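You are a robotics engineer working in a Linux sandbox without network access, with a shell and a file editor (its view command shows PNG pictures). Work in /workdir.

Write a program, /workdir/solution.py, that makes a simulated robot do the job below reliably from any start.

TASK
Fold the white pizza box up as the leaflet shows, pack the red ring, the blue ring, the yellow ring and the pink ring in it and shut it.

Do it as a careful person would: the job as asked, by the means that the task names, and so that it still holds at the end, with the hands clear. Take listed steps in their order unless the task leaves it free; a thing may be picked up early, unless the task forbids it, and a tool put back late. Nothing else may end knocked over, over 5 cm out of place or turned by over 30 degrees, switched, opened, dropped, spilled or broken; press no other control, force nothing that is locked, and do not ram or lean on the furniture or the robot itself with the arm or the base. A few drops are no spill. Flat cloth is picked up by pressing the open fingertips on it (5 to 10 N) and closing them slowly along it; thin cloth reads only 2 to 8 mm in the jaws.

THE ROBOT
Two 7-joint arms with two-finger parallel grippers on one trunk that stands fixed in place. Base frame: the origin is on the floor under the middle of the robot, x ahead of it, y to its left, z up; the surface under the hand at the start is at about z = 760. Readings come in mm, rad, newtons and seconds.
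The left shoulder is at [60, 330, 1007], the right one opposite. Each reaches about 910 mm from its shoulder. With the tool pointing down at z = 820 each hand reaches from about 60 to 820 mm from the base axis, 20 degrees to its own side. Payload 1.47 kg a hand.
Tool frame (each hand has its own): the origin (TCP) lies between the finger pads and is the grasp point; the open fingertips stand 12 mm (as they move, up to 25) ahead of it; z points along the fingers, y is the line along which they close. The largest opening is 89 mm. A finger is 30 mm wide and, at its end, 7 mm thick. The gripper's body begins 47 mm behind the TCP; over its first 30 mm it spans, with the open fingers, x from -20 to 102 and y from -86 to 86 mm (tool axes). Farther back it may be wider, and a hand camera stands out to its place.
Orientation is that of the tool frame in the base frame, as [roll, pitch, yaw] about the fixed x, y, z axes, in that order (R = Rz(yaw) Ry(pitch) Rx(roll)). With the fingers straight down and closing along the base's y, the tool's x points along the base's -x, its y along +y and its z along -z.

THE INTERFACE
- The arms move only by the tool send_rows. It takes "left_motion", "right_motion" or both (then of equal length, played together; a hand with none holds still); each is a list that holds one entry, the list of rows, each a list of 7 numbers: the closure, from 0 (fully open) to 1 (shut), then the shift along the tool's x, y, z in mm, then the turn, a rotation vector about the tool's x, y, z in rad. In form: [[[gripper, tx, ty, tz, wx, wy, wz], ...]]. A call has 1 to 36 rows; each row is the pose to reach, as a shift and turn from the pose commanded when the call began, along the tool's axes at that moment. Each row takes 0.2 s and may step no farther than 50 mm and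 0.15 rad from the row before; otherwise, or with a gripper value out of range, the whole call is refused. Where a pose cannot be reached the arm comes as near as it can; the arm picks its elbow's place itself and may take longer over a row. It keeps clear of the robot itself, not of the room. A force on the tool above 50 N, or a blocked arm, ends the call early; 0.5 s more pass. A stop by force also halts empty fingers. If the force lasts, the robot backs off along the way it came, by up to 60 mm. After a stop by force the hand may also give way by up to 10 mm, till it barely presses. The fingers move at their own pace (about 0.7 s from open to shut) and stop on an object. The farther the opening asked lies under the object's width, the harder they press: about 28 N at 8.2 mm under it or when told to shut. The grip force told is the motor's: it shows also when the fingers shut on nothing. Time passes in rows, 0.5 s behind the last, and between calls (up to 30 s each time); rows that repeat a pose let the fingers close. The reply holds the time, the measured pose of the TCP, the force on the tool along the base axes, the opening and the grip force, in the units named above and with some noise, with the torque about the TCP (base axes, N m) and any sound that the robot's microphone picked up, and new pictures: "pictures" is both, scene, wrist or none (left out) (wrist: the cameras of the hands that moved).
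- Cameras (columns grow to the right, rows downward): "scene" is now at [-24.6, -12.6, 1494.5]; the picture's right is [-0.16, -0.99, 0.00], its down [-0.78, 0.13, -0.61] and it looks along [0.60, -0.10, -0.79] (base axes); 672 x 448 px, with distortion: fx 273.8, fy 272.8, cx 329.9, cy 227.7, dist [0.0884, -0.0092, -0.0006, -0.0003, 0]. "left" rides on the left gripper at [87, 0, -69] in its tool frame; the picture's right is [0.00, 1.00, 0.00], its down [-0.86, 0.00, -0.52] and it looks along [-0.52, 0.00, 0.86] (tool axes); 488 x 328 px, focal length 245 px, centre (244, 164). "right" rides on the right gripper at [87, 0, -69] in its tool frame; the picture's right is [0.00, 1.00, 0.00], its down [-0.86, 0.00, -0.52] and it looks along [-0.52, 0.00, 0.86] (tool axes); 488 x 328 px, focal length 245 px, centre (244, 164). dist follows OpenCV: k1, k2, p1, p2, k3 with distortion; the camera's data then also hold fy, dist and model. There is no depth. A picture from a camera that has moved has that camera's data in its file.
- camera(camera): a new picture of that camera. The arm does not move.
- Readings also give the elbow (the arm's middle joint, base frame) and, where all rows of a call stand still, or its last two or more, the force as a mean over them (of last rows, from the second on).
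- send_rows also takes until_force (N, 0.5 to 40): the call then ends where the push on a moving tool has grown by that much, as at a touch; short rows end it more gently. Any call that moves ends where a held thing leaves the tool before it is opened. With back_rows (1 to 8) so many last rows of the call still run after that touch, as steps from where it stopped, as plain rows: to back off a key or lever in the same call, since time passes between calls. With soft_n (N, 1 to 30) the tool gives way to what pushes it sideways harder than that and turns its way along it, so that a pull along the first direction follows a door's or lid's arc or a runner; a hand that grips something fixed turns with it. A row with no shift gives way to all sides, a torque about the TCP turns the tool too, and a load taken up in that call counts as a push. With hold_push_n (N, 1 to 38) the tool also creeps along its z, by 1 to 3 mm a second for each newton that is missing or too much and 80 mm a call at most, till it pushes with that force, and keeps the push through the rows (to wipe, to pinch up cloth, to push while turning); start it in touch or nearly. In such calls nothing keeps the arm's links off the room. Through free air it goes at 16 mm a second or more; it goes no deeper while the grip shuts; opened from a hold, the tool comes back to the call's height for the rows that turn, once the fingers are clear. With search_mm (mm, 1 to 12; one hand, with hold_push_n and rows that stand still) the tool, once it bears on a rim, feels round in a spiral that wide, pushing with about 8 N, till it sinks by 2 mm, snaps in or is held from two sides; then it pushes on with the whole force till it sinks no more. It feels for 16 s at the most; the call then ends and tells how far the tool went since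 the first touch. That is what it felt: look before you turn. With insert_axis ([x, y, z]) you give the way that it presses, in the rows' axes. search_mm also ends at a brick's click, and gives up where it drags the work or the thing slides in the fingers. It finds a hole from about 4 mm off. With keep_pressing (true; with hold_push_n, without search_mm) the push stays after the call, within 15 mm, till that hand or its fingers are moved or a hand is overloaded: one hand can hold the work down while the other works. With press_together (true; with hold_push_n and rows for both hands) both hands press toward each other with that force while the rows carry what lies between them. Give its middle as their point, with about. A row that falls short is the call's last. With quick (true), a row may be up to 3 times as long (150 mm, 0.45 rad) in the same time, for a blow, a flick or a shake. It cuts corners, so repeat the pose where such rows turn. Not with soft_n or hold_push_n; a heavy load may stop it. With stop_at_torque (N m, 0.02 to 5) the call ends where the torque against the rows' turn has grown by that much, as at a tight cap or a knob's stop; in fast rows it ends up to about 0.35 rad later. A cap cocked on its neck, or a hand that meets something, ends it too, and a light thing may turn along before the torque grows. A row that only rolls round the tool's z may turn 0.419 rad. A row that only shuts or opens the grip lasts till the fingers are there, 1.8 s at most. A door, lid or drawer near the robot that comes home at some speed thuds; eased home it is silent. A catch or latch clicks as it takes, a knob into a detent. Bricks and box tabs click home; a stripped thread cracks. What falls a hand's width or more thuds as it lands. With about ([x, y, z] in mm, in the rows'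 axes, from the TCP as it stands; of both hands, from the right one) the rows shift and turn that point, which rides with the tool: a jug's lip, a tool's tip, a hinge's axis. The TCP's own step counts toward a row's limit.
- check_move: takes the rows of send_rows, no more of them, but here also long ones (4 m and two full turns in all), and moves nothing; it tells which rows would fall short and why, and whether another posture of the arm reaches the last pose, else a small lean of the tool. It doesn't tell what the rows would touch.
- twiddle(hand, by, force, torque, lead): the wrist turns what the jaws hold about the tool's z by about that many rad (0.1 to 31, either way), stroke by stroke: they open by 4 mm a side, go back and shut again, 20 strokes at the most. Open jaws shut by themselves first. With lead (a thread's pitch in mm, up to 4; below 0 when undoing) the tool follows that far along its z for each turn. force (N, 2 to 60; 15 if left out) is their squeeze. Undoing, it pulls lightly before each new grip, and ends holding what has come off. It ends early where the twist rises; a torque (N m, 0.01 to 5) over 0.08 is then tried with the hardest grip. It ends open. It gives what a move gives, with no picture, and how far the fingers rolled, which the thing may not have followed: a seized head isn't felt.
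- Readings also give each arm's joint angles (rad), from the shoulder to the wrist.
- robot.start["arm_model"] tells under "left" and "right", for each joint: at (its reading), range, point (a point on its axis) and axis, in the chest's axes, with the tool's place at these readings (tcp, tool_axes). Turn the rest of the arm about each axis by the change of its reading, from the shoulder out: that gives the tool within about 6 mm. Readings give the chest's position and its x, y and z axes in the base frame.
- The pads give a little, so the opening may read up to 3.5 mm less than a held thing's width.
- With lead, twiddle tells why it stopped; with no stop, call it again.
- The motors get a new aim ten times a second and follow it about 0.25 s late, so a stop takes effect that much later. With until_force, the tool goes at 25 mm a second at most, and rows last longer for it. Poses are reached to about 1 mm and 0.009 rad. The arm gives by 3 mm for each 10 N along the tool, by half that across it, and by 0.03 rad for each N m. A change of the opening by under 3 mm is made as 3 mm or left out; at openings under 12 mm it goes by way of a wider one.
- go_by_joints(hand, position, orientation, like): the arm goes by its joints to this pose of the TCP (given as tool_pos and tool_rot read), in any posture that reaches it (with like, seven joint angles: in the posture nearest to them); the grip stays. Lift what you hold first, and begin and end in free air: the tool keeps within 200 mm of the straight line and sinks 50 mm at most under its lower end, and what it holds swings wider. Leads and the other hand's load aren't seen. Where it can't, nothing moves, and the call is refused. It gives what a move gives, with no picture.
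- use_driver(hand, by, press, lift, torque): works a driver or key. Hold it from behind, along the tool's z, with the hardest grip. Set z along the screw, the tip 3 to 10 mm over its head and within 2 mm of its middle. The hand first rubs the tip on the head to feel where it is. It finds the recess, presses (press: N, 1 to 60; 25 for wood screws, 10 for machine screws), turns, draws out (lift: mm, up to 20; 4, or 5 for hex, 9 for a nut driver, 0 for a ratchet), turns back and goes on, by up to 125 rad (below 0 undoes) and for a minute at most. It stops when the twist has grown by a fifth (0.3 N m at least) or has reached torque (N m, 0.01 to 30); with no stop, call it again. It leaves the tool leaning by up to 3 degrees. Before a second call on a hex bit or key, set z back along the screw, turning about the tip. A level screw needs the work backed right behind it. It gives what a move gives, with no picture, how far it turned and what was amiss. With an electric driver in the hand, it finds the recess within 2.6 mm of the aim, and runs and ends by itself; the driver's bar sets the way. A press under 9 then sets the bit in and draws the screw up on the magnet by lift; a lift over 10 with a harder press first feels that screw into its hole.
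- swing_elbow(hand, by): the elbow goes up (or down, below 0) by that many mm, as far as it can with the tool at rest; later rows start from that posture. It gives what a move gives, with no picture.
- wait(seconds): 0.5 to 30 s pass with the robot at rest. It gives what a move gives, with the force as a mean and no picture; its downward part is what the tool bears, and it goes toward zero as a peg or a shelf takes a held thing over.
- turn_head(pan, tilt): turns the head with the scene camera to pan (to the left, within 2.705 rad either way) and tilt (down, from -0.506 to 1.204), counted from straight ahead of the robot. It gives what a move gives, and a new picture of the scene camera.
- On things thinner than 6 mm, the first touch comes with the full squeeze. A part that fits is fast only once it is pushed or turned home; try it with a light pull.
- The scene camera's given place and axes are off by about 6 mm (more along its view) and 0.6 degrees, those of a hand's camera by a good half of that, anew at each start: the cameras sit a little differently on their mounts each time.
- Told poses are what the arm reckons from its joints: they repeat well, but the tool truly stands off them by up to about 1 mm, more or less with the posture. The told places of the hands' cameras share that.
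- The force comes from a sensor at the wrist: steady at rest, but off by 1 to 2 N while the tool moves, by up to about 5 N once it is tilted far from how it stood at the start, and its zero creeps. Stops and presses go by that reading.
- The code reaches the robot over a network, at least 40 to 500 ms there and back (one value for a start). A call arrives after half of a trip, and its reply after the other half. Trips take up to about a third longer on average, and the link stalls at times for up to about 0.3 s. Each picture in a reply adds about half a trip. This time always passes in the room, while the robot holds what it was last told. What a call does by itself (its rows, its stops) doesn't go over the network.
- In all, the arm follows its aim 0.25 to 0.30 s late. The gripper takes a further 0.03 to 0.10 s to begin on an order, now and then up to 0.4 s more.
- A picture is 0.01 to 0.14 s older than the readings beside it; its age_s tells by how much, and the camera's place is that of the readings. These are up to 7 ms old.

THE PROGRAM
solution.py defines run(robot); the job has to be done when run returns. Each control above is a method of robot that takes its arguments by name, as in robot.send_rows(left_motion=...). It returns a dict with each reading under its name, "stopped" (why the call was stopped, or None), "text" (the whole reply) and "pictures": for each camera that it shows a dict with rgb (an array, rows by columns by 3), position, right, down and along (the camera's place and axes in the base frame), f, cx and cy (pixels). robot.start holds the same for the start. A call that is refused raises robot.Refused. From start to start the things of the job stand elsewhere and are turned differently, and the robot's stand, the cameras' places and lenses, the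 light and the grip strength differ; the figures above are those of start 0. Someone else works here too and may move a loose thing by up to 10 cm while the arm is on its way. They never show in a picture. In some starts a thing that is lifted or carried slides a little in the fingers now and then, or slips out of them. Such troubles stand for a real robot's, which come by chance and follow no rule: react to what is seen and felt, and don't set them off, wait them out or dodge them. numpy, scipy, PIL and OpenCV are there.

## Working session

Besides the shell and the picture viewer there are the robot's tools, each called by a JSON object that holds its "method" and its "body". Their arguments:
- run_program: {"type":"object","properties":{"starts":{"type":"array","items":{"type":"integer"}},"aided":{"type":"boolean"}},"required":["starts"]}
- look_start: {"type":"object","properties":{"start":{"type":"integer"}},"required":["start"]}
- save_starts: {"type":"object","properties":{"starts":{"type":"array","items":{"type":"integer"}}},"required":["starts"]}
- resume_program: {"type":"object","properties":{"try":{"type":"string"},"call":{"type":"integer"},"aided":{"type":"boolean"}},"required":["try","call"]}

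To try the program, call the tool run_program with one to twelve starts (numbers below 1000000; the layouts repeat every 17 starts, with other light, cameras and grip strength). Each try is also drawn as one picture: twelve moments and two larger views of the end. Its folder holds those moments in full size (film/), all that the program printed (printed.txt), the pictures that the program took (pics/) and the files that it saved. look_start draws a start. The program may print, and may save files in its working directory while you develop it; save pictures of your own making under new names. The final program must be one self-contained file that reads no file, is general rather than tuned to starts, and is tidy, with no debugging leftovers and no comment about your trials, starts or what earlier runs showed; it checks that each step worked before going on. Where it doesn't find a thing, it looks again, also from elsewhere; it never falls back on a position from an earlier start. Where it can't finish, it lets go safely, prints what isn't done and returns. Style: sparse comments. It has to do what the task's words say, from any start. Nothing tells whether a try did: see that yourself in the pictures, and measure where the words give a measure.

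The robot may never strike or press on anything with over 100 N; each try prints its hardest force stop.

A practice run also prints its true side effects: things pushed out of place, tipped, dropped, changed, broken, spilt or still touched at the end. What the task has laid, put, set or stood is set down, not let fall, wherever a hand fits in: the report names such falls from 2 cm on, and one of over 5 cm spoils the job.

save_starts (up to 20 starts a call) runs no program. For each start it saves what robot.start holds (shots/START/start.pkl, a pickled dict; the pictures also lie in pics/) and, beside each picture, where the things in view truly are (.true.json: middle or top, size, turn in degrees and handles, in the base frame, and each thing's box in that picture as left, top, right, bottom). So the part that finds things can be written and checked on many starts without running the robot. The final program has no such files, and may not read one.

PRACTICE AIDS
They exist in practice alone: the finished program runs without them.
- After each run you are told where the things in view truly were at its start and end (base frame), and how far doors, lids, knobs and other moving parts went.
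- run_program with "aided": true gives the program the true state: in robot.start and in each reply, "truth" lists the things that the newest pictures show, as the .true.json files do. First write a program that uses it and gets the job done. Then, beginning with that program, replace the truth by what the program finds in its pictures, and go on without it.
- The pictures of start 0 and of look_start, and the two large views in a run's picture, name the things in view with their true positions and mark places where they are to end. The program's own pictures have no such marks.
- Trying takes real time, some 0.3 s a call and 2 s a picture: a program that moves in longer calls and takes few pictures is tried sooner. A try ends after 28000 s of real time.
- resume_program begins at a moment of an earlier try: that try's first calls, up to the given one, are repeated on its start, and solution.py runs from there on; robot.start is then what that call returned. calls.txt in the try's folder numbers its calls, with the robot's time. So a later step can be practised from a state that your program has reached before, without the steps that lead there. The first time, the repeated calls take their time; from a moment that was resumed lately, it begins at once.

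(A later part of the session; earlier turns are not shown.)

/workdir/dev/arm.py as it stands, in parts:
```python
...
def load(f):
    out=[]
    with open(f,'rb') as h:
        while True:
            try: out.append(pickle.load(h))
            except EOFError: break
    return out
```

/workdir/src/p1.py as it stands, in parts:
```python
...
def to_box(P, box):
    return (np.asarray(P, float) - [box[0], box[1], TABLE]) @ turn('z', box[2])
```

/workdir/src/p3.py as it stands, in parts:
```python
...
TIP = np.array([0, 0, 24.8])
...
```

```bash
cd /workdir; cat src/p3.py; cat src/dbg.py; cat dev/arm.py; ls runs/046_start42 runs/046_start42/film
```

```text
# ---- The arms ----

SIDE = {'left': 1., 'right': -1.}
JOINT_POINTS = np.array([[0, 0, 0], [0, 0, 0], [0, 0, 293], [52.5, 0, 293],
                         [-25, 0, 635.5], [-25, 0, 635.5], [-101, 0, 732.5]])
JOINT_LOW = np.array([-3.054, -2.024, -3.054, -0.052, -3.054, -1.658, -3.054])
JOINT_HIGH = np.array([3.054, 2.059, 3.054, 3.159, 3.054, 3.106, 3.054])
TIP = np.array([0, 0, 24.8])


def shoulder(hand):
    return np.array([60, 330 * SIDE[hand], 1007])


def forward(hand, q):
    """The tool's place and axes at these joint angles, and each joint's point and axis."""
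    R, t = np.eye(3), shoulder(hand)
    points, axes = [], []
    for i, point in enumerate(JOINT_POINTS):
        axis = np.array([0, 1, 0] if i % 2 else [0, 0, -SIDE[hand]])
        points.append(R @ point + t)
        axes.append(R @ axis)
        R = R @ cv2.Rodrigues(axis * float(q[i]))[0]
        t = points[-1] - R @ point
    return R @ [-101, 0, 882.3] + t, R * [-1, -1, 1], np.array(points), np.array(axes)


def inverse(hand, p, R, q):
    for _ in range(30):
        p_now, R_now, points, axes = forward(hand, q)
        error = np.r_[(p - p_now) / 300, Rot.from_matrix(R @ R_now.T).as_rotvec()]
        if np.abs(error).max() < 1e-4:
            return q
        J = np.vstack([np.cross(axes, p_now - points).T / 300, axes.T])
        dq = J.T @ np.linalg.solve(J @ J.T + 1e-3 * np.eye(6), error)
        q = np.clip(q + dq * min(1, 0.5 / np.abs(dq).max()), JOINT_LOW, JOINT_HIGH)
    return None


def postures(hand, p, R):
    """Joint angles for a pose, best first: off the limits, the elbow high and the right one clear of the wall."""
    def cost(q):
        _, _, points, axes = forward(hand, q)
        margin = np.minimum(q - JOINT_LOW, JOINT_HIGH - q)
        outward = -points[3][1] + max(0, 70 * axes[3][1]) if hand == 'right' else 0
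        return (10 * np.sum(np.maximum(0, 0.6 - margin) ** 2) + 0.3 * q[2] ** 2 + 0.1 * q[4] ** 2
                + (max(0, outward - 350) / 30) ** 2 + (max(0, 1100 - points[3][2]) / 50) ** 2)
    bearing = -SIDE[hand] * np.radians(azimuth(p - shoulder(hand)))
    found = [inverse(hand, p, R, np.array([bearing - swivel, 0.4, swivel, 1.5, 0, 1.2, roll]))
             for swivel in (-0.8, -0.4, 0, 0.4, 0.8) for roll in (-2, 0, 2)]
    return sorted((q for q in found if q is not None), key=cost)


def tool(phi, lean=0, toward=0):
    """Fingers down, the camera toward azimuth `phi`, the hand leaning toward azimuth `toward`."""
    return turn('z', toward) @ turn('y', lean) @ turn('z', phi - toward) @ np.diag([1., -1, -1])


def grip_for(opening):
    return 1 - opening / 88.7


def tip_reach(grip):
    return np.interp(grip, [0, .1, .2, .3, .4, .5, .6, .7, .9, 1], [12.8, 16, 18.8, 21, 22.5, 23.9, 24.7, 25.5, 25.5, 24.8])


def pad(R, grip, side):
    """Tool-frame place of the tip of the pad on the finger that lies toward `side`."""
    return np.array([0, np.sign(R[:, 1] @ side) * 44.35 * (1 - grip), tip_reach(grip)])


class Arms:
    """Turns poses (place, axes, grip) in the base frame into rows, and keeps what was last commanded."""

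    def __init__(self, robot):
        self.robot, self.last, self.clicks = robot, dict(robot.start), 0
        self.aim = {h: (self.place(h), self.axes(h), float(np.clip(grip_for(self.opening(h)), 0, 1))) for h in SIDE}

    def call(self, name, **args):
        reply = getattr(self.robot, name)(**args)
        self.last.update(reply)
        self.clicks += sum(line.count('click') for line in reply['text'].splitlines() if line.startswith('heard'))
        return reply

    def place(self, hand):
        return np.array(self.last[hand + '_tool_pos'], float)

    def axes(self, hand):
        return Rot.from_euler('xyz', self.last[hand + '_tool_rot']).as_matrix()

    def force(self, hand):
        return np.array(self.last[hand + '_contact_force'], float)

    def opening(self, hand):
        return self.last[hand + '_opening']

    def bulk(self, hand):
        """Spheres that cover the arm from the fingers to the elbow."""
        p, R = self.place(hand), self.axes(hand)
        points = forward(hand, self.last[hand + '_joint angles'])[2]
        gripper = ([0, 0, 0], 30), ([0, 0, -55], 55), ([70, 0, -85], 55), ([0, 0, -120], 60)
        forearm = [(c, 70) for a, b in ((6, 5), (5, 3)) for c in np.linspace(points[a], points[b], 6)]
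        return [(p + R @ at, radius) for at, radius in gripper] + forearm

    def sync(self, hand):
        self.aim[hand] = self.place(hand), self.axes(hand), self.aim[hand][2]

    def astray(self, hand):
        return np.linalg.norm(self.place(hand) - self.aim[hand][0]) > 2.5 + np.linalg.norm(self.force(hand))

    def track(self, hand, poses, mm=40, rad=0.14):
        """One pose for each row on the way through `poses`, whose parts may be None to stay as they are."""
        rows, now = [], self.aim[hand]
        for pose in poses:
            p, R, grip = (old if new is None else new for old, new in zip(now, pose))
            w = Rot.from_matrix(now[1].T @ R).as_rotvec()
            n = max(1, int(np.ceil(max(np.linalg.norm(p - now[0]) / mm, np.linalg.norm(w) / rad))))
            rows += [(now[0] + (p - now[0]) * t, now[1] @ Rot.from_rotvec(w * t).as_matrix(), grip)
                     for t in np.arange(1, n + 1) / n]
            now = p, R, grip
        return rows

    def play(self, tracks, carrying=False, **options):
        """Plays the hands' tracks together. Returns whether a touch, if one was asked for, ended them."""
        n = max(map(len, tracks.values()))
        tracks = {h: t + t[-1:] * (n - len(t)) for h, t in tracks.items()}
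        motion = {}
        for h, track in tracks.items():
            p0, R0, _ = self.aim[h]
            rows = np.array([[g, *R0.T @ (p - p0), *Rot.from_matrix(R0.T @ R).as_rotvec()] for p, R, g in track[:36]])
            motion[h] = rows[np.maximum.accumulate(np.linalg.norm(rows[:, 4:], axis=1)) < 2.8]
        done = min(map(len, motion.values()))
        reply = self.call('send_rows', **{h + '_motion': [rows[:done].tolist()] for h, rows in motion.items()}, **options)
        self.aim.update({h: track[done - 1] for h, track in tracks.items()})
        if reply['stopped']:
            for h in tracks:
                self.sync(h)
            # Card that leaves the fingers ends a call too; only a carried ring must not.
            row = re.search(r'stopped in row (\d+).*left the tool', reply['text'])
            if row and not carrying:
                rest = {h: t[min(max(1, int(row[1]) - 1), n - 1):] for h, t in tracks.items()}
                return self.play({h: self.track(h, t, 49, 0.149) for h, t in rest.items()}, **options)
            if row or 'until_force' not in options:
                raise Trouble(f'the arm was stopped: {reply["stopped"]}')
            return True
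        for h in tracks:
            if 'hold_push_n' not in options and self.astray(h):
                self.call('wait', seconds=0.5)
                if self.astray(h):
                    log('ASTRAY', h, self.place(h) - self.aim[h][0], self.force(h))  #D
                    self.sync(h)
        if done < n:
            return self.play({h: self.track(h, t[done:], 49, 0.149) for h, t in tracks.items()}, carrying, **options)
        return False

    def move(self, hand, poses, mm=40, **options):
        return self.play({hand: self.track(hand, poses, mm)}, **options)

    def move_both(self, left, right):
        self.play({'left': self.track('left', left), 'right': self.track('right', right)})

    def jump(self, hand, pose, choices=None):
        """Goes by the joints into a good posture for the pose, or by rows if that is refused."""
        p, R, _ = pose
        for q in choices or postures(hand, p, R)[:3]:
            try:
                self.call('go_by_joints', hand=hand, position=p.tolist(), like=q.tolist(),
                          orientation=Rot.from_matrix(R).as_euler('xyz').tolist())
            except self.robot.Refused:
                log('REFUSED', hand)  #D
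                continue
            self.sync(hand)
            break
        self.move(hand, [pose])

    def square_shoulder(self, hand):
        """Turns the upright upper arm's first joint ahead, so that the elbow stays off the wall in near and far reaches."""
        q = np.array(self.last[hand + '_joint angles'], float)
        q[[0, 2]] = 0, q[0] + q[2]
        self.jump(hand, self.aim[hand], [q])


# ======== development only ========
import pickle, traceback
INFO = {}; NCALL = [0]; SEEN = {}; TRUTH = {}
LOG = open('log.txt', 'w')
np.set_printoptions(suppress=True, linewidth=200)
def _r(x):
    if isinstance(x, dict): return {k: _r(v) for k, v in x.items()}
    return np.round(x, 1).tolist() if isinstance(x, (np.ndarray, float)) else x
def log(*a): print(*[_r(x) for x in a], file=LOG, flush=True)
NAMES = {'left side': 'near wall', 'right side': 'far wall', 'wall top': 'ridge', 'lid flap': 'tuck', 'left lid wing': 'near wing', 'right lid wing': 'far wing', '': 'box'}
def truth(r):
    T = {}
    for t in r.get('truth') or []:
        n = t['name'].replace('white pizza box', '').strip()
        T[NAMES.get(n, n.replace('left', 'near').replace('right', 'far'))] = t
    return T
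PIV = {'front wall': (0, -76.4), 'back wall': (0, 76.6), 'near wall': (-76.5, 0), 'far wall': (76.5, 0)}
def true_box(T, box):
    pts = [(PIV[k], T[k]['pivot'][:2]) for k in PIV if k in T] + ([((0, 0), T['box']['centre'][:2])] if 'box' in T else [])
    ax = [np.degrees(np.arctan(T[k]['axis'][1] / T[k]['axis'][0])) for k in ('front wall', 'back wall', 'lid', 'ridge', 'inner wall', 'tuck') if k in T]
    if not pts or not ax: return None
    return least_squares(lambda q: np.concatenate([*[to_base([*a, 0], q)[:2] - b for a, b in pts], [(q[2] - ax[0]) * 2]]), box).x
def changes(T):
    s = ''
    for n, t in sorted(T.items()):
        if 'now' in t and abs(t['now'] - SEEN.get(n, 0)) > 1.5: s += f"{n}={t['now']:.0f} "; SEEN[n] = t['now']
    return s
_call = Arms.call
def call(self, name, **args):
    r = _call(self, name, **args); NCALL[0] += 1
    n = [l for l in r['text'].split('\n') if l and not l.startswith(('t:', 'left_', 'right_', 'chest', 'head', 'left joints', 'right joints', 'stops so', 'hardest press')) and 'as much as was asked' not in l]
    n = [x for x in n if 'left the tool' not in x or SEEN.get('stage') == 'pack']
    if n and name != 'camera': log('   note', NCALL[0], [x[:110] for x in n])
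    if 'right_elbow' in r:
        _, _, P_, A_ = forward('right', r['right_joint angles'])
        if -P_[3][1] + 90 * A_[3][1] > 445 and NCALL[0] > 3: log('   ELBOW', NCALL[0], -P_[3][1] + 90 * A_[3][1])
        pickle.dump((NCALL[0], name, {k: v for k, v in r.items() if k.startswith(('left_', 'right_'))}), open('arms.pkl', 'ab'))
    return r
Arms.call = call
_view = Job.view
def view(self, camera, reply=None):
    reply = reply or self.arms.call('camera', camera=camera)
    v = _view(self, camera, reply); v.T = truth(reply); TRUTH.update(v.T); self.dbg_view = v
    who = [f.name for f in traceback.extract_stack()[:-1] if f.name not in ('view', 'locate', 'run', 'look')]
    pickle.dump(dict(tag=SEEN.pop('tag', who[-1]), cam=camera, pic=v.pic, blockers=v.blockers, T=v.T, all=dict(TRUTH), box=self.box.copy(), angles=dict(self.angles), anchors=list(self.anchors), call=NCALL[0]), open('snaps.pkl', 'ab'))
    return v
Job.view = view
def peek(job, tag, cam='scene'):
    if not job.robot.start.get('truth'): return
    SEEN['tag'] = tag
    v = job.view(cam); t = true_box(v.T, job.box)
    log('  ', tag, changes(v.T), None if t is None else t - job.box, {k[0]: to_box(x['centre'], job.box).round().tolist() for k, x in v.T.items() if k.endswith('ring')} if tag == 'end' else '')
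_locate = Job.locate
def locate(self, hand):
    if CHEAT:
        v = self.view(hand)
        box, _, sure = fit([v], self.box, self.angles, self.anchors)
    else:
        v = _locate(self, hand); box, sure = self.box, True
    t = true_box(v.T, box)
    log('  loc', hand[0], sure, INFO['hits'][0], INFO['seen'][0], INFO['sigma'], 'err', None if t is None else box - t, 'at', box, changes(v.T))
    self.box = box if t is None or not CHEAT or (sure and np.abs(box - t).max() < 2.5) else t
    return v
Job.locate = locate
def seen_box(job):
    r = job.arms.call('camera', camera='scene'); job.box = true_box(truth(r), job.box); changes(truth(r)); TRUTH.update(truth(r))
def pressing(job, hand, slant=0.5):
    job.pressing[hand] = unit(slant * unit((shoulder(hand) - job.arms.aim[hand][0]) * [1, 1, 0]) - UP)
    job.arms.aim[hand] = (*job.arms.aim[hand][:2], 1)
FINE = False
def st(self, tag, cam='scene'):
    T = truth(self.arms.call('camera', camera=cam)) if FINE else {}
    log(tag, self.where('right'), self.force('right'), self.arms.opening('right'), self.arms.last['right_grasp_force'], [T.get(n, {}).get('now') for n in (*FRONT, *WALLS)] if T else '')
_pack = Job.pack
def pack(self):
    SEEN['stage'] = 'pack'; _pack(self); SEEN['stage'] = None
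Job.pack = pack
def resume(job, todo): return todo
CHEAT = False
import pickle,numpy as np,glob,re,sys
sys.path.insert(0,'/workdir')
exec(open('/workdir/src/p1.py').read()); exec(open('/workdir/src/p3.py').read())
np.set_printoptions(suppress=True,linewidth=200,precision=2)
def load(f):
    out=[]
    with open(f,'rb') as h:
        while True:
            try: out.append(pickle.load(h))
            except EOFError: break
    return out
runs/046_start42:
arms.pkl
calls.txt
film
film.png
log.txt
pics
printed.txt
snaps.pkl
solution.py

runs/046_start42/film:
00_0s.png
01_21s.png
02_40s.png
03_52s.png
04_74s.png
05_92s.png
06_121s.png
07_145s.png
08_176s.png
09_198s.png
10_240s.png
11_268s.png
```

```bash
cd /workdir; cat src/p1.py; cat src/p2.py
```

```text
"""Folds the pizza box, packs the four rings in it and shuts it.

Lengths are in mm and angles in degrees, unless they go to the robot. The box frame has its origin
on the table under the middle of the box's floor, u away from the robot, v toward the lid and w up.
"""
import re

import cv2
import numpy as np
from scipy import ndimage
from scipy.optimize import least_squares
from scipy.spatial.transform import Rotation as Rot

TABLE = 760.
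CARD = 2.6
UP = np.array([0, 0, 1.])


class Trouble(Exception):
    """A step did not go as it should."""


def unit(v):
    return np.asarray(v, float) / np.linalg.norm(v)


def turn(axis, angle):
    return Rot.from_euler(axis, angle, degrees=True).as_matrix()


def sin_cos(angle):
    return np.sin(np.radians(angle)), np.cos(np.radians(angle))


def azimuth(v):
    return np.degrees(np.arctan2(v[1], v[0]))


def steps(start, end, step):
    return np.linspace(start, end, int(np.ceil(abs(end - start) / step)) + 1)[1:]


# ---- The box ----

def blank_panels():
    """name: (parent, point on its crease, way from the crease, outline on the flat blank, its second side the rim)."""
    def mirrored(*half):
        return [*half, *[(-u, v) for u, v in half[::-1]]]
    inner = mirrored((73, -132), (70.5, -177.5), (58, -177.5), (58, -180.4), (25, -180.4), (25, -177.5))
    panels = {
        'floor': (None, None, None, mirrored((76.5, -76.5), (76.5, 76.5))),
        'front wall': ('floor', (0, -76.5), (0, -1), mirrored((76.5, -76.5), (76.5, -124.5))),
        'ridge': ('front wall', (0, -124.5), (0, -1), mirrored((74, -124.5), (74, -132))),
        'inner wall': ('ridge', (0, -132), (0, -1), inner),
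        'back wall': ('floor', (0, 76.5), (0, 1), mirrored((76.5, 76.5), (76.5, 124))),
        'lid': ('back wall', (0, 124), (0, 1), mirrored((72.5, 124), (72.5, 266))),
        'tuck': ('lid', (0, 267), (0, 1), mirrored((66.6, 266), (55, 304.8)))}
    wall = [(76.5, -73.3), (124, -73.3), (124, 73.3), (76.5, 73.3)]
    wing = [(72.5, 258.6), (111.4, 244), (111.4, 174), (104.3, 158.5), (95, 144), (83, 133), (72.5, 131)]
    for su, side in ((-1, 'near'), (1, 'far')):
        panels[f'{side} wall'] = ('floor', (su * 76.5, 0), (su, 0), [(su * u, v) for u, v in wall])
        panels[f'{side} wing'] = ('lid', (su * 71, 0), (su, 0), [(su * u, v) for u, v in wing])
        for sv, end, tip in ((-1, 'front', 133.4), (1, 'back', 127.4)):
            ear = [(79.5, 73.3), (122, 73.3), (122, tip - 21), (112, tip), (79.5, tip)]
            panels[f'{side} {end} ear'] = (f'{side} wall', (0, sv * 73.3), (0, sv), [(su * u, sv * v) for u, v in ear])
    return panels


PANELS = blank_panels()


def fold(name, points, angles):
    """Takes points of a flat panel (u, v, height over the card's middle) to the box frame, creased by `angles`."""
    P = np.array(points, float)
    while PANELS[name][0]:
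        parent, at, out, _ = PANELS[name]
        crease = Rot.from_rotvec(np.cross([*out, 0], UP) * np.radians(angles.get(name, 0)))
        P, name = crease.apply(P - [*at, 0]) + [*at, 0], parent
    return P + UP * CARD / 2


def to_base(P, box):
    """`box` is the box frame's x, y and yaw."""
    return np.asarray(P, float) @ turn('z', box[2]).T + [box[0], box[1], TABLE]


def to_box(P, box):
    return (np.asarray(P, float) - [box[0], box[1], TABLE]) @ turn('z', box[2])


# ---- Seeing ----

RINGS = ('red', 'blue', 'yellow', 'pink')
BOARD = 12
# Hue, its spread, least and most saturation.
TINTS = {'red': (3, 11, 0.42, 1), 'blue': (215, 22, 0.25, 1), 'yellow': (49, 12, 0.4, 1), 'pink': (-6, 20, 0.12, 0.4),
         'board': (28, 10, 0.28, 0.7)}


def project(pic, P):
    q = (np.asarray(P, float) - pic['position']) @ np.array([pic['right'], pic['down'], pic['along']]).T
    x, y = (q[..., i] / np.maximum(q[..., 2], 1) for i in (0, 1))
    if pic.get('dist') is not None:
        k1, k2, p1, p2, k3 = pic['dist']
        r2 = np.minimum(x * x + y * y, 4)
        s = 1 + r2 * (k1 + r2 * (k2 + r2 * k3))
        x, y = x * s + 2 * p1 * x * y + p2 * (r2 + 2 * x * x), y * s + p1 * (r2 + 2 * y * y) + 2 * p2 * x * y
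    return np.stack([pic['cx'] + pic['f'] * x, pic['cy'] + pic.get('fy', pic['f']) * y], -1)


def sample(image, pixels):
    return ndimage.map_coordinates(image, [pixels[..., 1], pixels[..., 0]], order=1, cval=np.nan)


def remounted(pic, error):
    """The picture with its camera moved by `error`: mm along, then degrees about, the camera's own axes."""
    A = np.array([pic['right'], pic['down'], pic['along']], float)
    B = Rot.from_rotvec(error[3:], degrees=True).as_matrix().T @ A
    return {**pic, 'position': pic['position'] + error[:3] @ A, 'right': B[0], 'down': B[1], 'along': B[2]}


class View:
    """One picture. The card is told from the cloth by its being less green, which shadows don't change."""

    def __init__(self, camera, pic, blockers=()):
        self.camera, self.pic, self.blockers = camera, pic, blockers
        self.rgb = cv2.GaussianBlur(np.asarray(pic['rgb'], np.float32), (0, 0), 0.8)
        light = self.rgb.mean(2)
        self.pale = (self.rgb[..., 2] + 1) ** 3 / (self.rgb[..., 0] + 1) ** 2
        self.green = (self.rgb[..., 1] - self.rgb[..., 0]) / (self.rgb[..., 1] + self.rgb[..., 0] + 40)
        dark = (light < 0.3 * np.percentile(light, 75)).astype(np.uint8)
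        fingers = cv2.dilate(cv2.morphologyEx(dark, cv2.MORPH_OPEN, np.ones((7, 7))), np.ones((7, 7))) > 0
        self.green[fingers] = self.pale[fingers] = np.nan

    def unhidden(self, P):
        eye = np.asarray(self.pic['position'])
        d = P - eye
        free = d @ self.pic['along'] > 30
        for centre, radius in self.blockers:
            t = np.clip(d @ (centre - eye) / np.sum(d * d, 1), 0, 1)
            free &= np.linalg.norm(eye + t[:, None] * d - centre, axis=1) > radius
        return free

    def outline(self, box, angles, panels):
        """Box-frame points of these panels on the box's silhouette, and the way out of it on the table."""
        eye = to_box(self.pic['position'], box)
        shadow = np.zeros((1600, 1600), np.uint8)

        def cast(P):
            return eye[:2] + (P[:, :2] - eye[:2]) * (eye[2] / np.maximum(eye[2] - P[:, 2], 15))[:, None]

        def inside(q):
            return shadow[tuple(np.clip(np.round(q + 800).astype(int), 0, 1599).T[::-1])] > 0

        for name, (*_, corners) in PANELS.items():
            for w in (-CARD / 2, CARD / 2):
                polygon = cast(fold(name, [(*c, w) for c in corners], angles))
                cv2.fillPoly(shadow, [np.round(polygon + 800).astype(np.int32)], 1)
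        points, ways = [np.zeros((0, 3))], [np.zeros((0, 3))]
        for name in panels:
            corners = np.array(PANELS[name][3])
            for a, b in zip(corners, np.roll(corners, -1, 0)):
                n = int(np.linalg.norm(b - a) / 6)
                if n < 2:
                    continue
                flat = a + (b - a) * ((np.arange(n) + 0.5) / n)[:, None]
                low, high = (fold(name, np.c_[flat, np.full(n, w)], angles) for w in (-CARD / 2, CARD / 2))
                q = cast(low)
                if np.linalg.norm(q[-1] - q[0]) < 3 * n:
                    continue
                normal = unit((q[-1] - q[0])[::-1] * [1, -1])
                for out in (normal, -normal):
                    P = high if (cast(high) - q)[0] @ out > 0 else low
                    edge = ~inside(cast(P) + 2.5 * out) & ~inside(cast(P) + 7 * out) & inside(cast(P) - 4 * out)
                    points.append(P[edge])
                    ways.append(np.tile([*out, 0], (edge.sum(), 1)))
        return np.vstack(points), np.vstack(ways)

    def search(self, box, angles, panels, span, swing):
        """The best place for the box on a coarse grid around `box`."""
        P, out = (x[::2] for x in self.outline(box, angles, panels))
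        grid = np.arange(-span, span + 1, 4.)
        shifts = np.array([(x, y, 0) for x in grid for y in grid])[:, None]
        best = 0, box
        for yaw in box[2] + np.arange(-swing, swing + 0.1, 1.5):
            inner, outer = (sample(self.green, project(self.pic, to_base(P + k * out, [*box[:2], yaw]) + shifts))
                            for k in (-4, 4))
            score = np.nansum(np.clip(outer - inner, -0.02, 0.025) * (inner > -0.06), 1)
            if score.max() > best[0]:
                best = score.max(), np.array([*(box[:2] + shifts[score.argmax(), 0, :2]), yaw])
        return best[1]

    def match(self, pic, box, angles, panels, reach):
        """Outline points, their normals in the picture, the edges found along those, and how many were in sight."""
        P, out = self.outline(box, angles, panels)
        at = project(pic, to_base(P, box))
        along = project(pic, to_base(P + np.cross(out, UP), box)) - at
        along /= np.linalg.norm(along, axis=1)[:, None]
        normal = along[:, ::-1] * [1, -1]
        normal *= np.sign(np.sum(normal * (project(pic, to_base(P + out, box)) - at), 1))[:, None]
        s = np.arange(-reach - 2, reach + 2.1, 0.5)
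        line = at[:, None] + s[:, None] * normal[:, None]
        profile = np.mean([sample(self.green, line + k * along[:, None]) for k in (-1.5, 0, 1.5)], 0)
        seen = ~np.isnan(profile).any(1) & self.unhidden(to_base(P, box))
        step = np.nan_to_num(profile[:, 6:] - profile[:, :-6])
        k = step[:, 1:-1].argmax(1) + 1
        a, b, c = (step[np.arange(len(k)), k + i] for i in (-1, 0, 1))
        found = seen & (b > 0.008) & (b >= a) & (b >= c)
        offset = s[k + 3] + 0.25 * (a - c) / np.minimum(a - 2 * b + c, -1e-9)
        return P[found], normal[found], (at + offset[:, None] * normal)[found], seen.sum()

    def dark_line(self, a, b):
        """How much darker and browner the picture is along the line from `a` to `b` than on either side of it."""
        P = np.linspace(a, b, 30)
        at = project(self.pic, P)
        across = unit((at[-1] - at[0])[::-1] * [1, -1])
        profile = sample(self.pale, at[self.unhidden(P)] + np.arange(-5, 6)[:, None, None] * across)
        dips = np.clip(1 - profile[4:7] / np.minimum(profile[:3], profile[8:]), -0.1, 0.8)
        return (np.nansum(dips, 1) * [0.9, 1, 0.9] / np.maximum(np.isfinite(dips).sum(1), 10)).max()

    def crease(self, box, angles, name, flaps):
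        """The angle of a crease, from the brown cut rims of the flaps that it lifts; 0 if they don't show."""
        def score(angle):
            rims = (fold(f, [(*c, 0) for c in PANELS[f][3][1:3]], {**angles, name: angle}) for f in flaps)
            return np.mean([self.dark_line(*to_base(rim, box)) for rim in rims])
        best, angle = max((score(a), a) for a in range(-15, 106))
        INFO['line'] = best  #D
        return angle if best > 0.15 else 0

    def lid_is_shut(self, box):
        """Only a lid that is right down leaves the dark slit between itself and the ridge in sight."""
        def paleness(v, w):
            line = to_base(np.linspace([-20, v, w], [55, v, w], 40), box)
            return np.median(np.nan_to_num(sample(self.pale, project(self.pic, line))))
        slit = min(paleness(v, 47) for v in range(-70, -61))
        INFO['slit'] = slit, paleness(-55, 46), paleness(-73.5, 50)  #D
        return slit < 0.55 * min(paleness(-55, 46), paleness(-73.5, 50))

    def tinted(self, tint, around, span, w):
        """A grid of points at height `w` about a place, and how brightly each one shows this tint."""
        hue, spread, least, most = TINTS[tint]
        h, s, v = cv2.split(cv2.cvtColor(self.rgb, cv2.COLOR_RGB2HSV))
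        tone = (np.abs((h - hue + 180) % 360 - 180) < spread) * (s > least) * (s < most) * v / np.percentile(v, 75)
        grid = np.stack(np.mgrid[-span:span:1.5, -span:span:1.5], -1) + around[:2]
        P = np.dstack([grid, np.full(grid.shape[:2], TABLE + w)])
        return P, np.nan_to_num(sample(tone, project(self.pic, P)))

    def ring(self, colour, around, span):
        """The middle of the ring's top, or of the patch of its colour if it doesn't lie flat; None if it isn't seen."""
        r = np.hypot(*np.mgrid[-27:28, -27:28]) * 1.5

        def band(inner, outer):
            return ((r >= inner) & (r < outer)) / np.sum((r >= inner) & (r < outer))

        def best(P, tone, kernel):
            score = cv2.filter2D(tone.astype(float), -1, kernel, borderType=cv2.BORDER_CONSTANT)
            return score.max(), P[np.unravel_index(score.argmax(), score.shape)]

        for w in (16 + BOARD, 17):
            P, tone = self.tinted(colour, around, span + 30, w)
            score, middle = best(P, tone, band(15, 19.5) - band(0, 8) / 2 - band(23, 28) / 2)
            INFO['ring'] = score  #D
            if score < 0.3:
                score, middle = best(P, tone > 0.25, band(0, 20) - band(33, 40))
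            on_board = np.sum(band(24, 36) * (self.tinted('board', middle, 41, BOARD)[1] > 0.1))
            if w > 17: INFO['board'] = on_board  #D
            if on_board > 0.35:
                break
        return middle if score >= 0.3 else None

    def rings(self, around, span):
        found = {colour: self.ring(colour, around, span) for colour in RINGS}
        return {colour: p for colour, p in found.items() if p is not None}

    def board_beside(self, ring):
        P, tone = self.tinted('board', ring, 60, BOARD)
        return P[ndimage.binary_opening(tone > 0.1, iterations=3) & (np.linalg.norm((P - ring)[..., :2], axis=2) > 22)]


def fit(views, box, angles, panels, calibrate=False):
    """Fits the box's place to the views and, if asked, each camera's mounting error too.

    Returns the place, the errors by camera and whether every view bears the place out."""
    cameras = sorted({v.camera for v in views}) if calibrate else []
    x = np.r_[box, np.zeros(6 * len(cameras))]
    prior, spread = x.copy(), np.r_[6, 6, 3, np.tile([2.5] * 3 + [0.3] * 3, len(cameras))]

    def errors(x):
        return {c: x[3 + 6 * i:9 + 6 * i] for i, c in enumerate(cameras)}

    def picture(view, x):
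        return remounted(view.pic, errors(x)[view.camera]) if calibrate else view.pic

    def misses(x):
        return [np.sum((project(picture(v, x), to_base(P, x[:3])) - at) * n, 1)
                for v, (P, n, at, _) in zip(views, matches)]

    def residuals(x):
        return np.concatenate([*misses(x), (x - prior) / spread])

    for reach in (9, 5, 3, 3):
        matches = [v.match(picture(v, x), x[:3], angles, panels, reach) for v in views]
        result = least_squares(residuals, x, loss='soft_l1', f_scale=reach / 6)
        x = result.x
    sigma = np.sqrt(np.diag(np.linalg.inv(result.jac.T @ result.jac)))
    borne_out = all((np.abs(e) < 1.5).sum() >= max(20, 0.55 * m[3]) for e, m in zip(misses(x), matches))
    INFO.update(hits=[int((np.abs(e) < 1.5).sum()) for e in misses(x)], seen=[int(m[3]) for m in matches], sigma=sigma[:3], matches=matches)  #D
    return x[:3], errors(x), borne_out and sigma[:2].max() < 3
```

```bash
cd /workdir; cat > /tmp/a.py <<'E'
exec(open('/workdir/dev/arm.py').read())
L=load('runs/046_start42/arms.pkl')
box=np.array([528.5,99.2,2.4])
for n,name,r in L:
    if n>=105:
        out=[n,name]
        for h in ('left','right'):
            R=Rot.from_euler('xyz',r[h+'_tool_rot']).as_matrix()
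            out+= [h, to_box(np.array(r[h+'_tool_pos'])+R@TIP,box).round(1), np.array(r[h+'_contact_force'])]
        print(*out)
        print('    ', r['right_joint angles'], r['right_elbow'], r['right_moment'])
E
python3 /tmp/a.py; cat runs/046_start42/printed.txt; grep -l leant runs/046_*/log.txt; grep ELBOW runs/046_*/log.txt; grep ASTRAY runs/046_*/log.txt
```

```text
105 send_rows left [ 9.4 17.  79.9] [0.3 0.  0.1] right [ 31.3 -71.1  41.4] [ 0.7 -0.2 -1.7]
     [0.489, 0.548, 0.047, 1.775, 0.454, 0.705, 0.15] [232.8, -234.8, 1230.1] [0.14, 0.06, 0.05]
106 send_rows left [ 9.4 17.1 79.9] [0.2 0.  0.1] right [ 31.3 -70.9  79.6] [ 0.7 -0.1 -1.2]
     [0.492, 0.487, 0.037, 1.754, 0.428, 0.782, 0.19] [221.0, -242.0, 1241.9] [0.09, 0.07, 0.04]
107 send_rows left [  0.9 254.2 110.2] [ 0.6 -0.2 -0.4] right [ 31.2 -71.1  79.2] [ 0.8  0.  -1.7]
     [0.492, 0.487, 0.037, 1.754, 0.428, 0.782, 0.19] [221.0, -242.1, 1241.0] [0.11, 0.08, 0.05]
109 send_rows left [  1.  254.1 110.2] [ 0.5 -0.2 -0.4] right [  0.8 100.   90.7] [ 0.9 -0.1 -2. ]
     [0.806, 0.686, -0.016, 1.424, 0.298, 0.782, 0.565] [216.9, -166.9, 1200.2] [0.13, 0.08, 0.05]
110 send_rows left [  1.  254.1 110.2] [ 0.5 -0.2 -0.4] right [  0.4 141.9  14.2] [ 0.7  0.1 -1.7]
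     [0.843, 0.909, 0.002, 1.271, 0.288, 0.703, 0.602] [234.9, -133.0, 1145.9] [0.09, 0.05, 0.04]
111 send_rows left [  1.  254.1 110.2] [ 0.4 -0.1 -0.3] right [  0.8 142.    4. ] [ 0.4 -0.4 -0.7]
     [0.841, 0.927, 0.005, 1.269, 0.29, 0.688, 0.599] [236.8, -131.9, 1141.0] [0.14, 0.04, 0.04]
112 send_rows left [  0.9 254.  110.2] [ 0.4 -0.2 -0.4] right [  0.1 141.4   4.1] [ 0.1 -0.9  0.3]
     [0.822, 0.892, 0.035, 1.358, 0.316, 0.585, 0.56] [236.0, -138.0, 1150.0] [0.06, 0.08, 0.06]
113 send_rows left [  1.  254.1 110.2] [ 0.4 -0.2 -0.4] right [ 14.3 157.5  45.7] [ 0.8 -0.2 -1.9]
     [0.834, 0.909, 0.012, 1.199, 0.284, 0.723, 0.613] [236.1, -134.1, 1145.1] [0.15, 0.05, 0.05]
114 send_rows left [  1.  254.1 110.2] [ 0.4 -0.1 -0.3] right [ 14.2 157.4  45.8] [ 0.8 -0.5 -1.7]
     [0.834, 0.909, 0.012, 1.201, 0.284, 0.721, 0.613] [235.9, -133.9, 1146.1] [0.19, 0.05, 0.05]
115 send_rows left [  1.  254.1 110.1] [ 0.6  0.  -0.4] right [  7.8 127.5 118.4] [ 0.7  0.2 -2.3]
     [0.808, 0.71, 0.009, 1.328, 0.279, 0.798, 0.607] [219.0, -163.0, 1194.9] [0.12, 0.04, 0.05]
116 send_rows left [  1.  254.1 110.2] [ 0.5 -0.2 -0.3] right [  8.  128.6 119.4] [ 0.5  0.  -1.7]
     [0.81, 0.714, 0.009, 1.321, 0.279, 0.801, 0.609] [219.2, -161.8, 1193.9] [0.11, 0.02, 0.03]
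117 send_rows left [  0.5 254.1 189.6] [ 0.5  0.2 -0.7] right [  8.1 128.6 119.4] [ 0.6  0.  -1.6]
     [0.81, 0.714, 0.009, 1.321, 0.279, 0.801, 0.609] [219.2, -161.8, 1193.9] [0.12, 0.03, 0.04]
Gave up: the arm was stopped: stopped in row 8 (right hand): the arm was blocked (hand on something outside); the commanded pose is now the measured one. Not done: fold the wings and the tuck, raise the lid, pack the rings, shut the lid.
runs/046_start34/log.txt:ASTRAY right [-10.7, -7.8, -26.0] [0.4, 0.0, 0.2]
runs/046_start34/log.txt:ASTRAY left [-10.5, 5.2, -22.3] [0.0, -0.6, 0.2]
runs/046_start34/log.txt:ASTRAY right [-10.4, -12.6, -32.3] [0.3, -0.4, 0.0]
runs/046_start34/log.txt:ASTRAY right [-11.0, -9.1, -27.9] [0.4, -0.2, 0.1]
runs/046_start34/log.txt:ASTRAY right [-4.5, -3.4, -18.2] [0.4, -0.9, 0.3]
runs/046_start36/log.txt:ASTRAY right [-10.0, -8.0, -24.2] [-0.2, 0.0, -0.3]
runs/046_start36/log.txt:ASTRAY left [-10.1, 3.6, -20.8] [0.4, 0.0, -0.1]
runs/046_start36/log.txt:ASTRAY right [-11.0, -12.3, -33.1] [-0.5, 0.0, 1.0]
runs/046_start36/log.txt:ASTRAY right [-10.4, -9.0, -27.5] [-0.4, 0.4, 0.8]
runs/046_start36/log.txt:ASTRAY right [-4.4, -3.8, -17.2] [-0.9, -1.0, 0.0]
runs/046_start37/log.txt:ASTRAY right [-9.6, -6.6, -23.7] [0.3, 0.2, -0.2]
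runs/046_start37/log.txt:ASTRAY left [-10.0, 4.9, -22.9] [-0.8, -0.4, -0.2]
runs/046_start37/log.txt:ASTRAY right [-10.0, -12.3, -31.3] [0.1, 0.0, 0.1]
runs/046_start37/log.txt:ASTRAY right [-10.2, -8.2, -26.1] [0.0, -0.2, 0.1]
runs/046_start37/log.txt:ASTRAY right [-3.9, -2.7, -16.8] [0.2, -1.0, -0.4]
runs/046_start38/log.txt:ASTRAY right [-9.9, -5.8, -23.3] [0.0, 0.0, -0.5]
runs/046_start38/log.txt:ASTRAY left [-10.2, 6.0, -23.6] [-0.3, 0.1, -0.1]
runs/046_start38/log.txt:ASTRAY right [-10.4, -11.8, -30.8] [0.4, 0.0, 0.0]
runs/046_start38/log.txt:ASTRAY right [-10.9, -7.0, -26.0] [0.3, 0.2, -0.1]
runs/046_start38/log.txt:ASTRAY right [-4.4, -3.3, -17.3] [0.3, -0.7, -0.4]
runs/046_start39/log.txt:ASTRAY right [-9.6, -8.1, -23.8] [-0.2, -0.2, 0.2]
runs/046_start39/log.txt:ASTRAY left [-9.7, 4.0, -21.1] [0.6, 0.1, 0.5]
runs/046_start39/log.txt:ASTRAY right [-9.8, -12.7, -30.9] [0.3, 0.2, 0.7]
runs/046_start39/log.txt:ASTRAY right [-10.4, -9.3, -26.7] [0.7, -0.1, 0.8]
runs/046_start39/log.txt:ASTRAY right [-3.9, -3.1, -17.4] [0.4, -0.9, 0.4]
runs/046_start40/log.txt:ASTRAY right [-10.5, -7.9, -27.0] [0.4, 0.0, -0.1]
runs/046_start40/log.txt:ASTRAY left [-10.3, 3.8, -22.2] [-0.1, 0.0, -0.4]
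runs/046_start40/log.txt:ASTRAY right [-10.4, -13.4, -34.2] [0.5, 0.3, 0.0]
runs/046_start40/log.txt:ASTRAY right [-10.7, -9.1, -28.4] [0.0, 0.2, -0.4]
runs/046_start40/log.txt:ASTRAY right [-4.5, -3.7, -18.1] [-0.3, -1.0, -0.5]
runs/046_start41/log.txt:ASTRAY right [-8.9, -7.8, -24.6] [-0.4, -0.8, 0.0]
runs/046_start41/log.txt:ASTRAY left [-9.9, 4.3, -21.0] [0.2, 0.3, 0.3]
runs/046_start41/log.txt:ASTRAY right [-11.3, -12.9, -34.3] [-0.4, -0.3, 0.0]
runs/046_start41/log.txt:ASTRAY right [-11.0, -9.5, -27.7] [-0.3, -0.7, 0.1]
runs/046_start41/log.txt:ASTRAY right [-4.8, -3.8, -17.7] [-0.7, -2.4, -0.1]
runs/046_start42/log.txt:ASTRAY right [-10.9, -8.6, -28.1] [0.6, 0.2, -1.7]
runs/046_start42/log.txt:ASTRAY left [-10.1, 4.8, -22.4] [0.2, 0.1, -0.1]
runs/046_start43/log.txt:ASTRAY right [-10.8, -8.3, -26.2] [0.4, -0.2, 0.0]
runs/046_start43/log.txt:ASTRAY left [-10.5, 3.6, -21.8] [0.4, -0.2, 0.3]
runs/046_start43/log.txt:ASTRAY right [-11.5, -13.3, -34.4] [-0.1, 0.1, -0.1]
runs/046_start43/log.txt:ASTRAY right [-11.5, -10.1, -29.3] [0.3, 0.1, -0.1]
runs/046_start43/log.txt:ASTRAY right [-4.8, -3.9, -19.4] [-0.1, -0.8, -0.3]
runs/046_start44/log.txt:ASTRAY right [-10.6, -7.2, -24.9] [0.3, 0.1, 0.8]
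runs/046_start44/log.txt:ASTRAY left [-10.6, 5.2, -23.1] [-0.4, -0.1, 0.1]
runs/046_start44/log.txt:ASTRAY right [-10.6, -11.7, -31.2] [-0.1, 0.3, 0.5]
runs/046_start44/log.txt:ASTRAY right [-10.9, -8.5, -26.5] [0.0, -0.1, 0.4]
runs/046_start44/log.txt:ASTRAY right [-4.8, -3.0, -16.9] [-0.4, -0.2, -0.3]
runs/046_start46/log.txt:ASTRAY right [-10.5, -7.8, -26.7] [0.1, -0.3, -0.3]
runs/046_start46/log.txt:ASTRAY left [-10.5, 4.4, -22.7] [-0.1, -0.3, -0.3]
runs/046_start46/log.txt:ASTRAY right [-10.3, -13.5, -32.8] [0.9, -0.4, -0.4]
runs/046_start46/log.txt:ASTRAY right [-10.5, -9.2, -29.4] [0.9, -0.6, -0.5]
runs/046_start46/log.txt:ASTRAY right [-4.9, -3.6, -18.4] [0.7, -2.0, -0.6]
runs/046_start47/log.txt:ASTRAY right [-11.3, -8.3, -27.0] [-0.2, 0.0, -0.1]
runs/046_start47/log.txt:ASTRAY left [-10.9, 3.9, -23.1] [-0.4, 0.1, -0.1]
runs/046_start47/log.txt:ASTRAY right [-11.3, -11.3, -33.1] [0.5, -0.4, -0.1]
runs/046_start47/log.txt:ASTRAY right [-10.6, -9.5, -29.2] [0.6, -0.1, -0.9]
runs/046_start47/log.txt:ASTRAY right [-4.7, -3.7, -19.1] [0.3, -1.0, -0.9]
```

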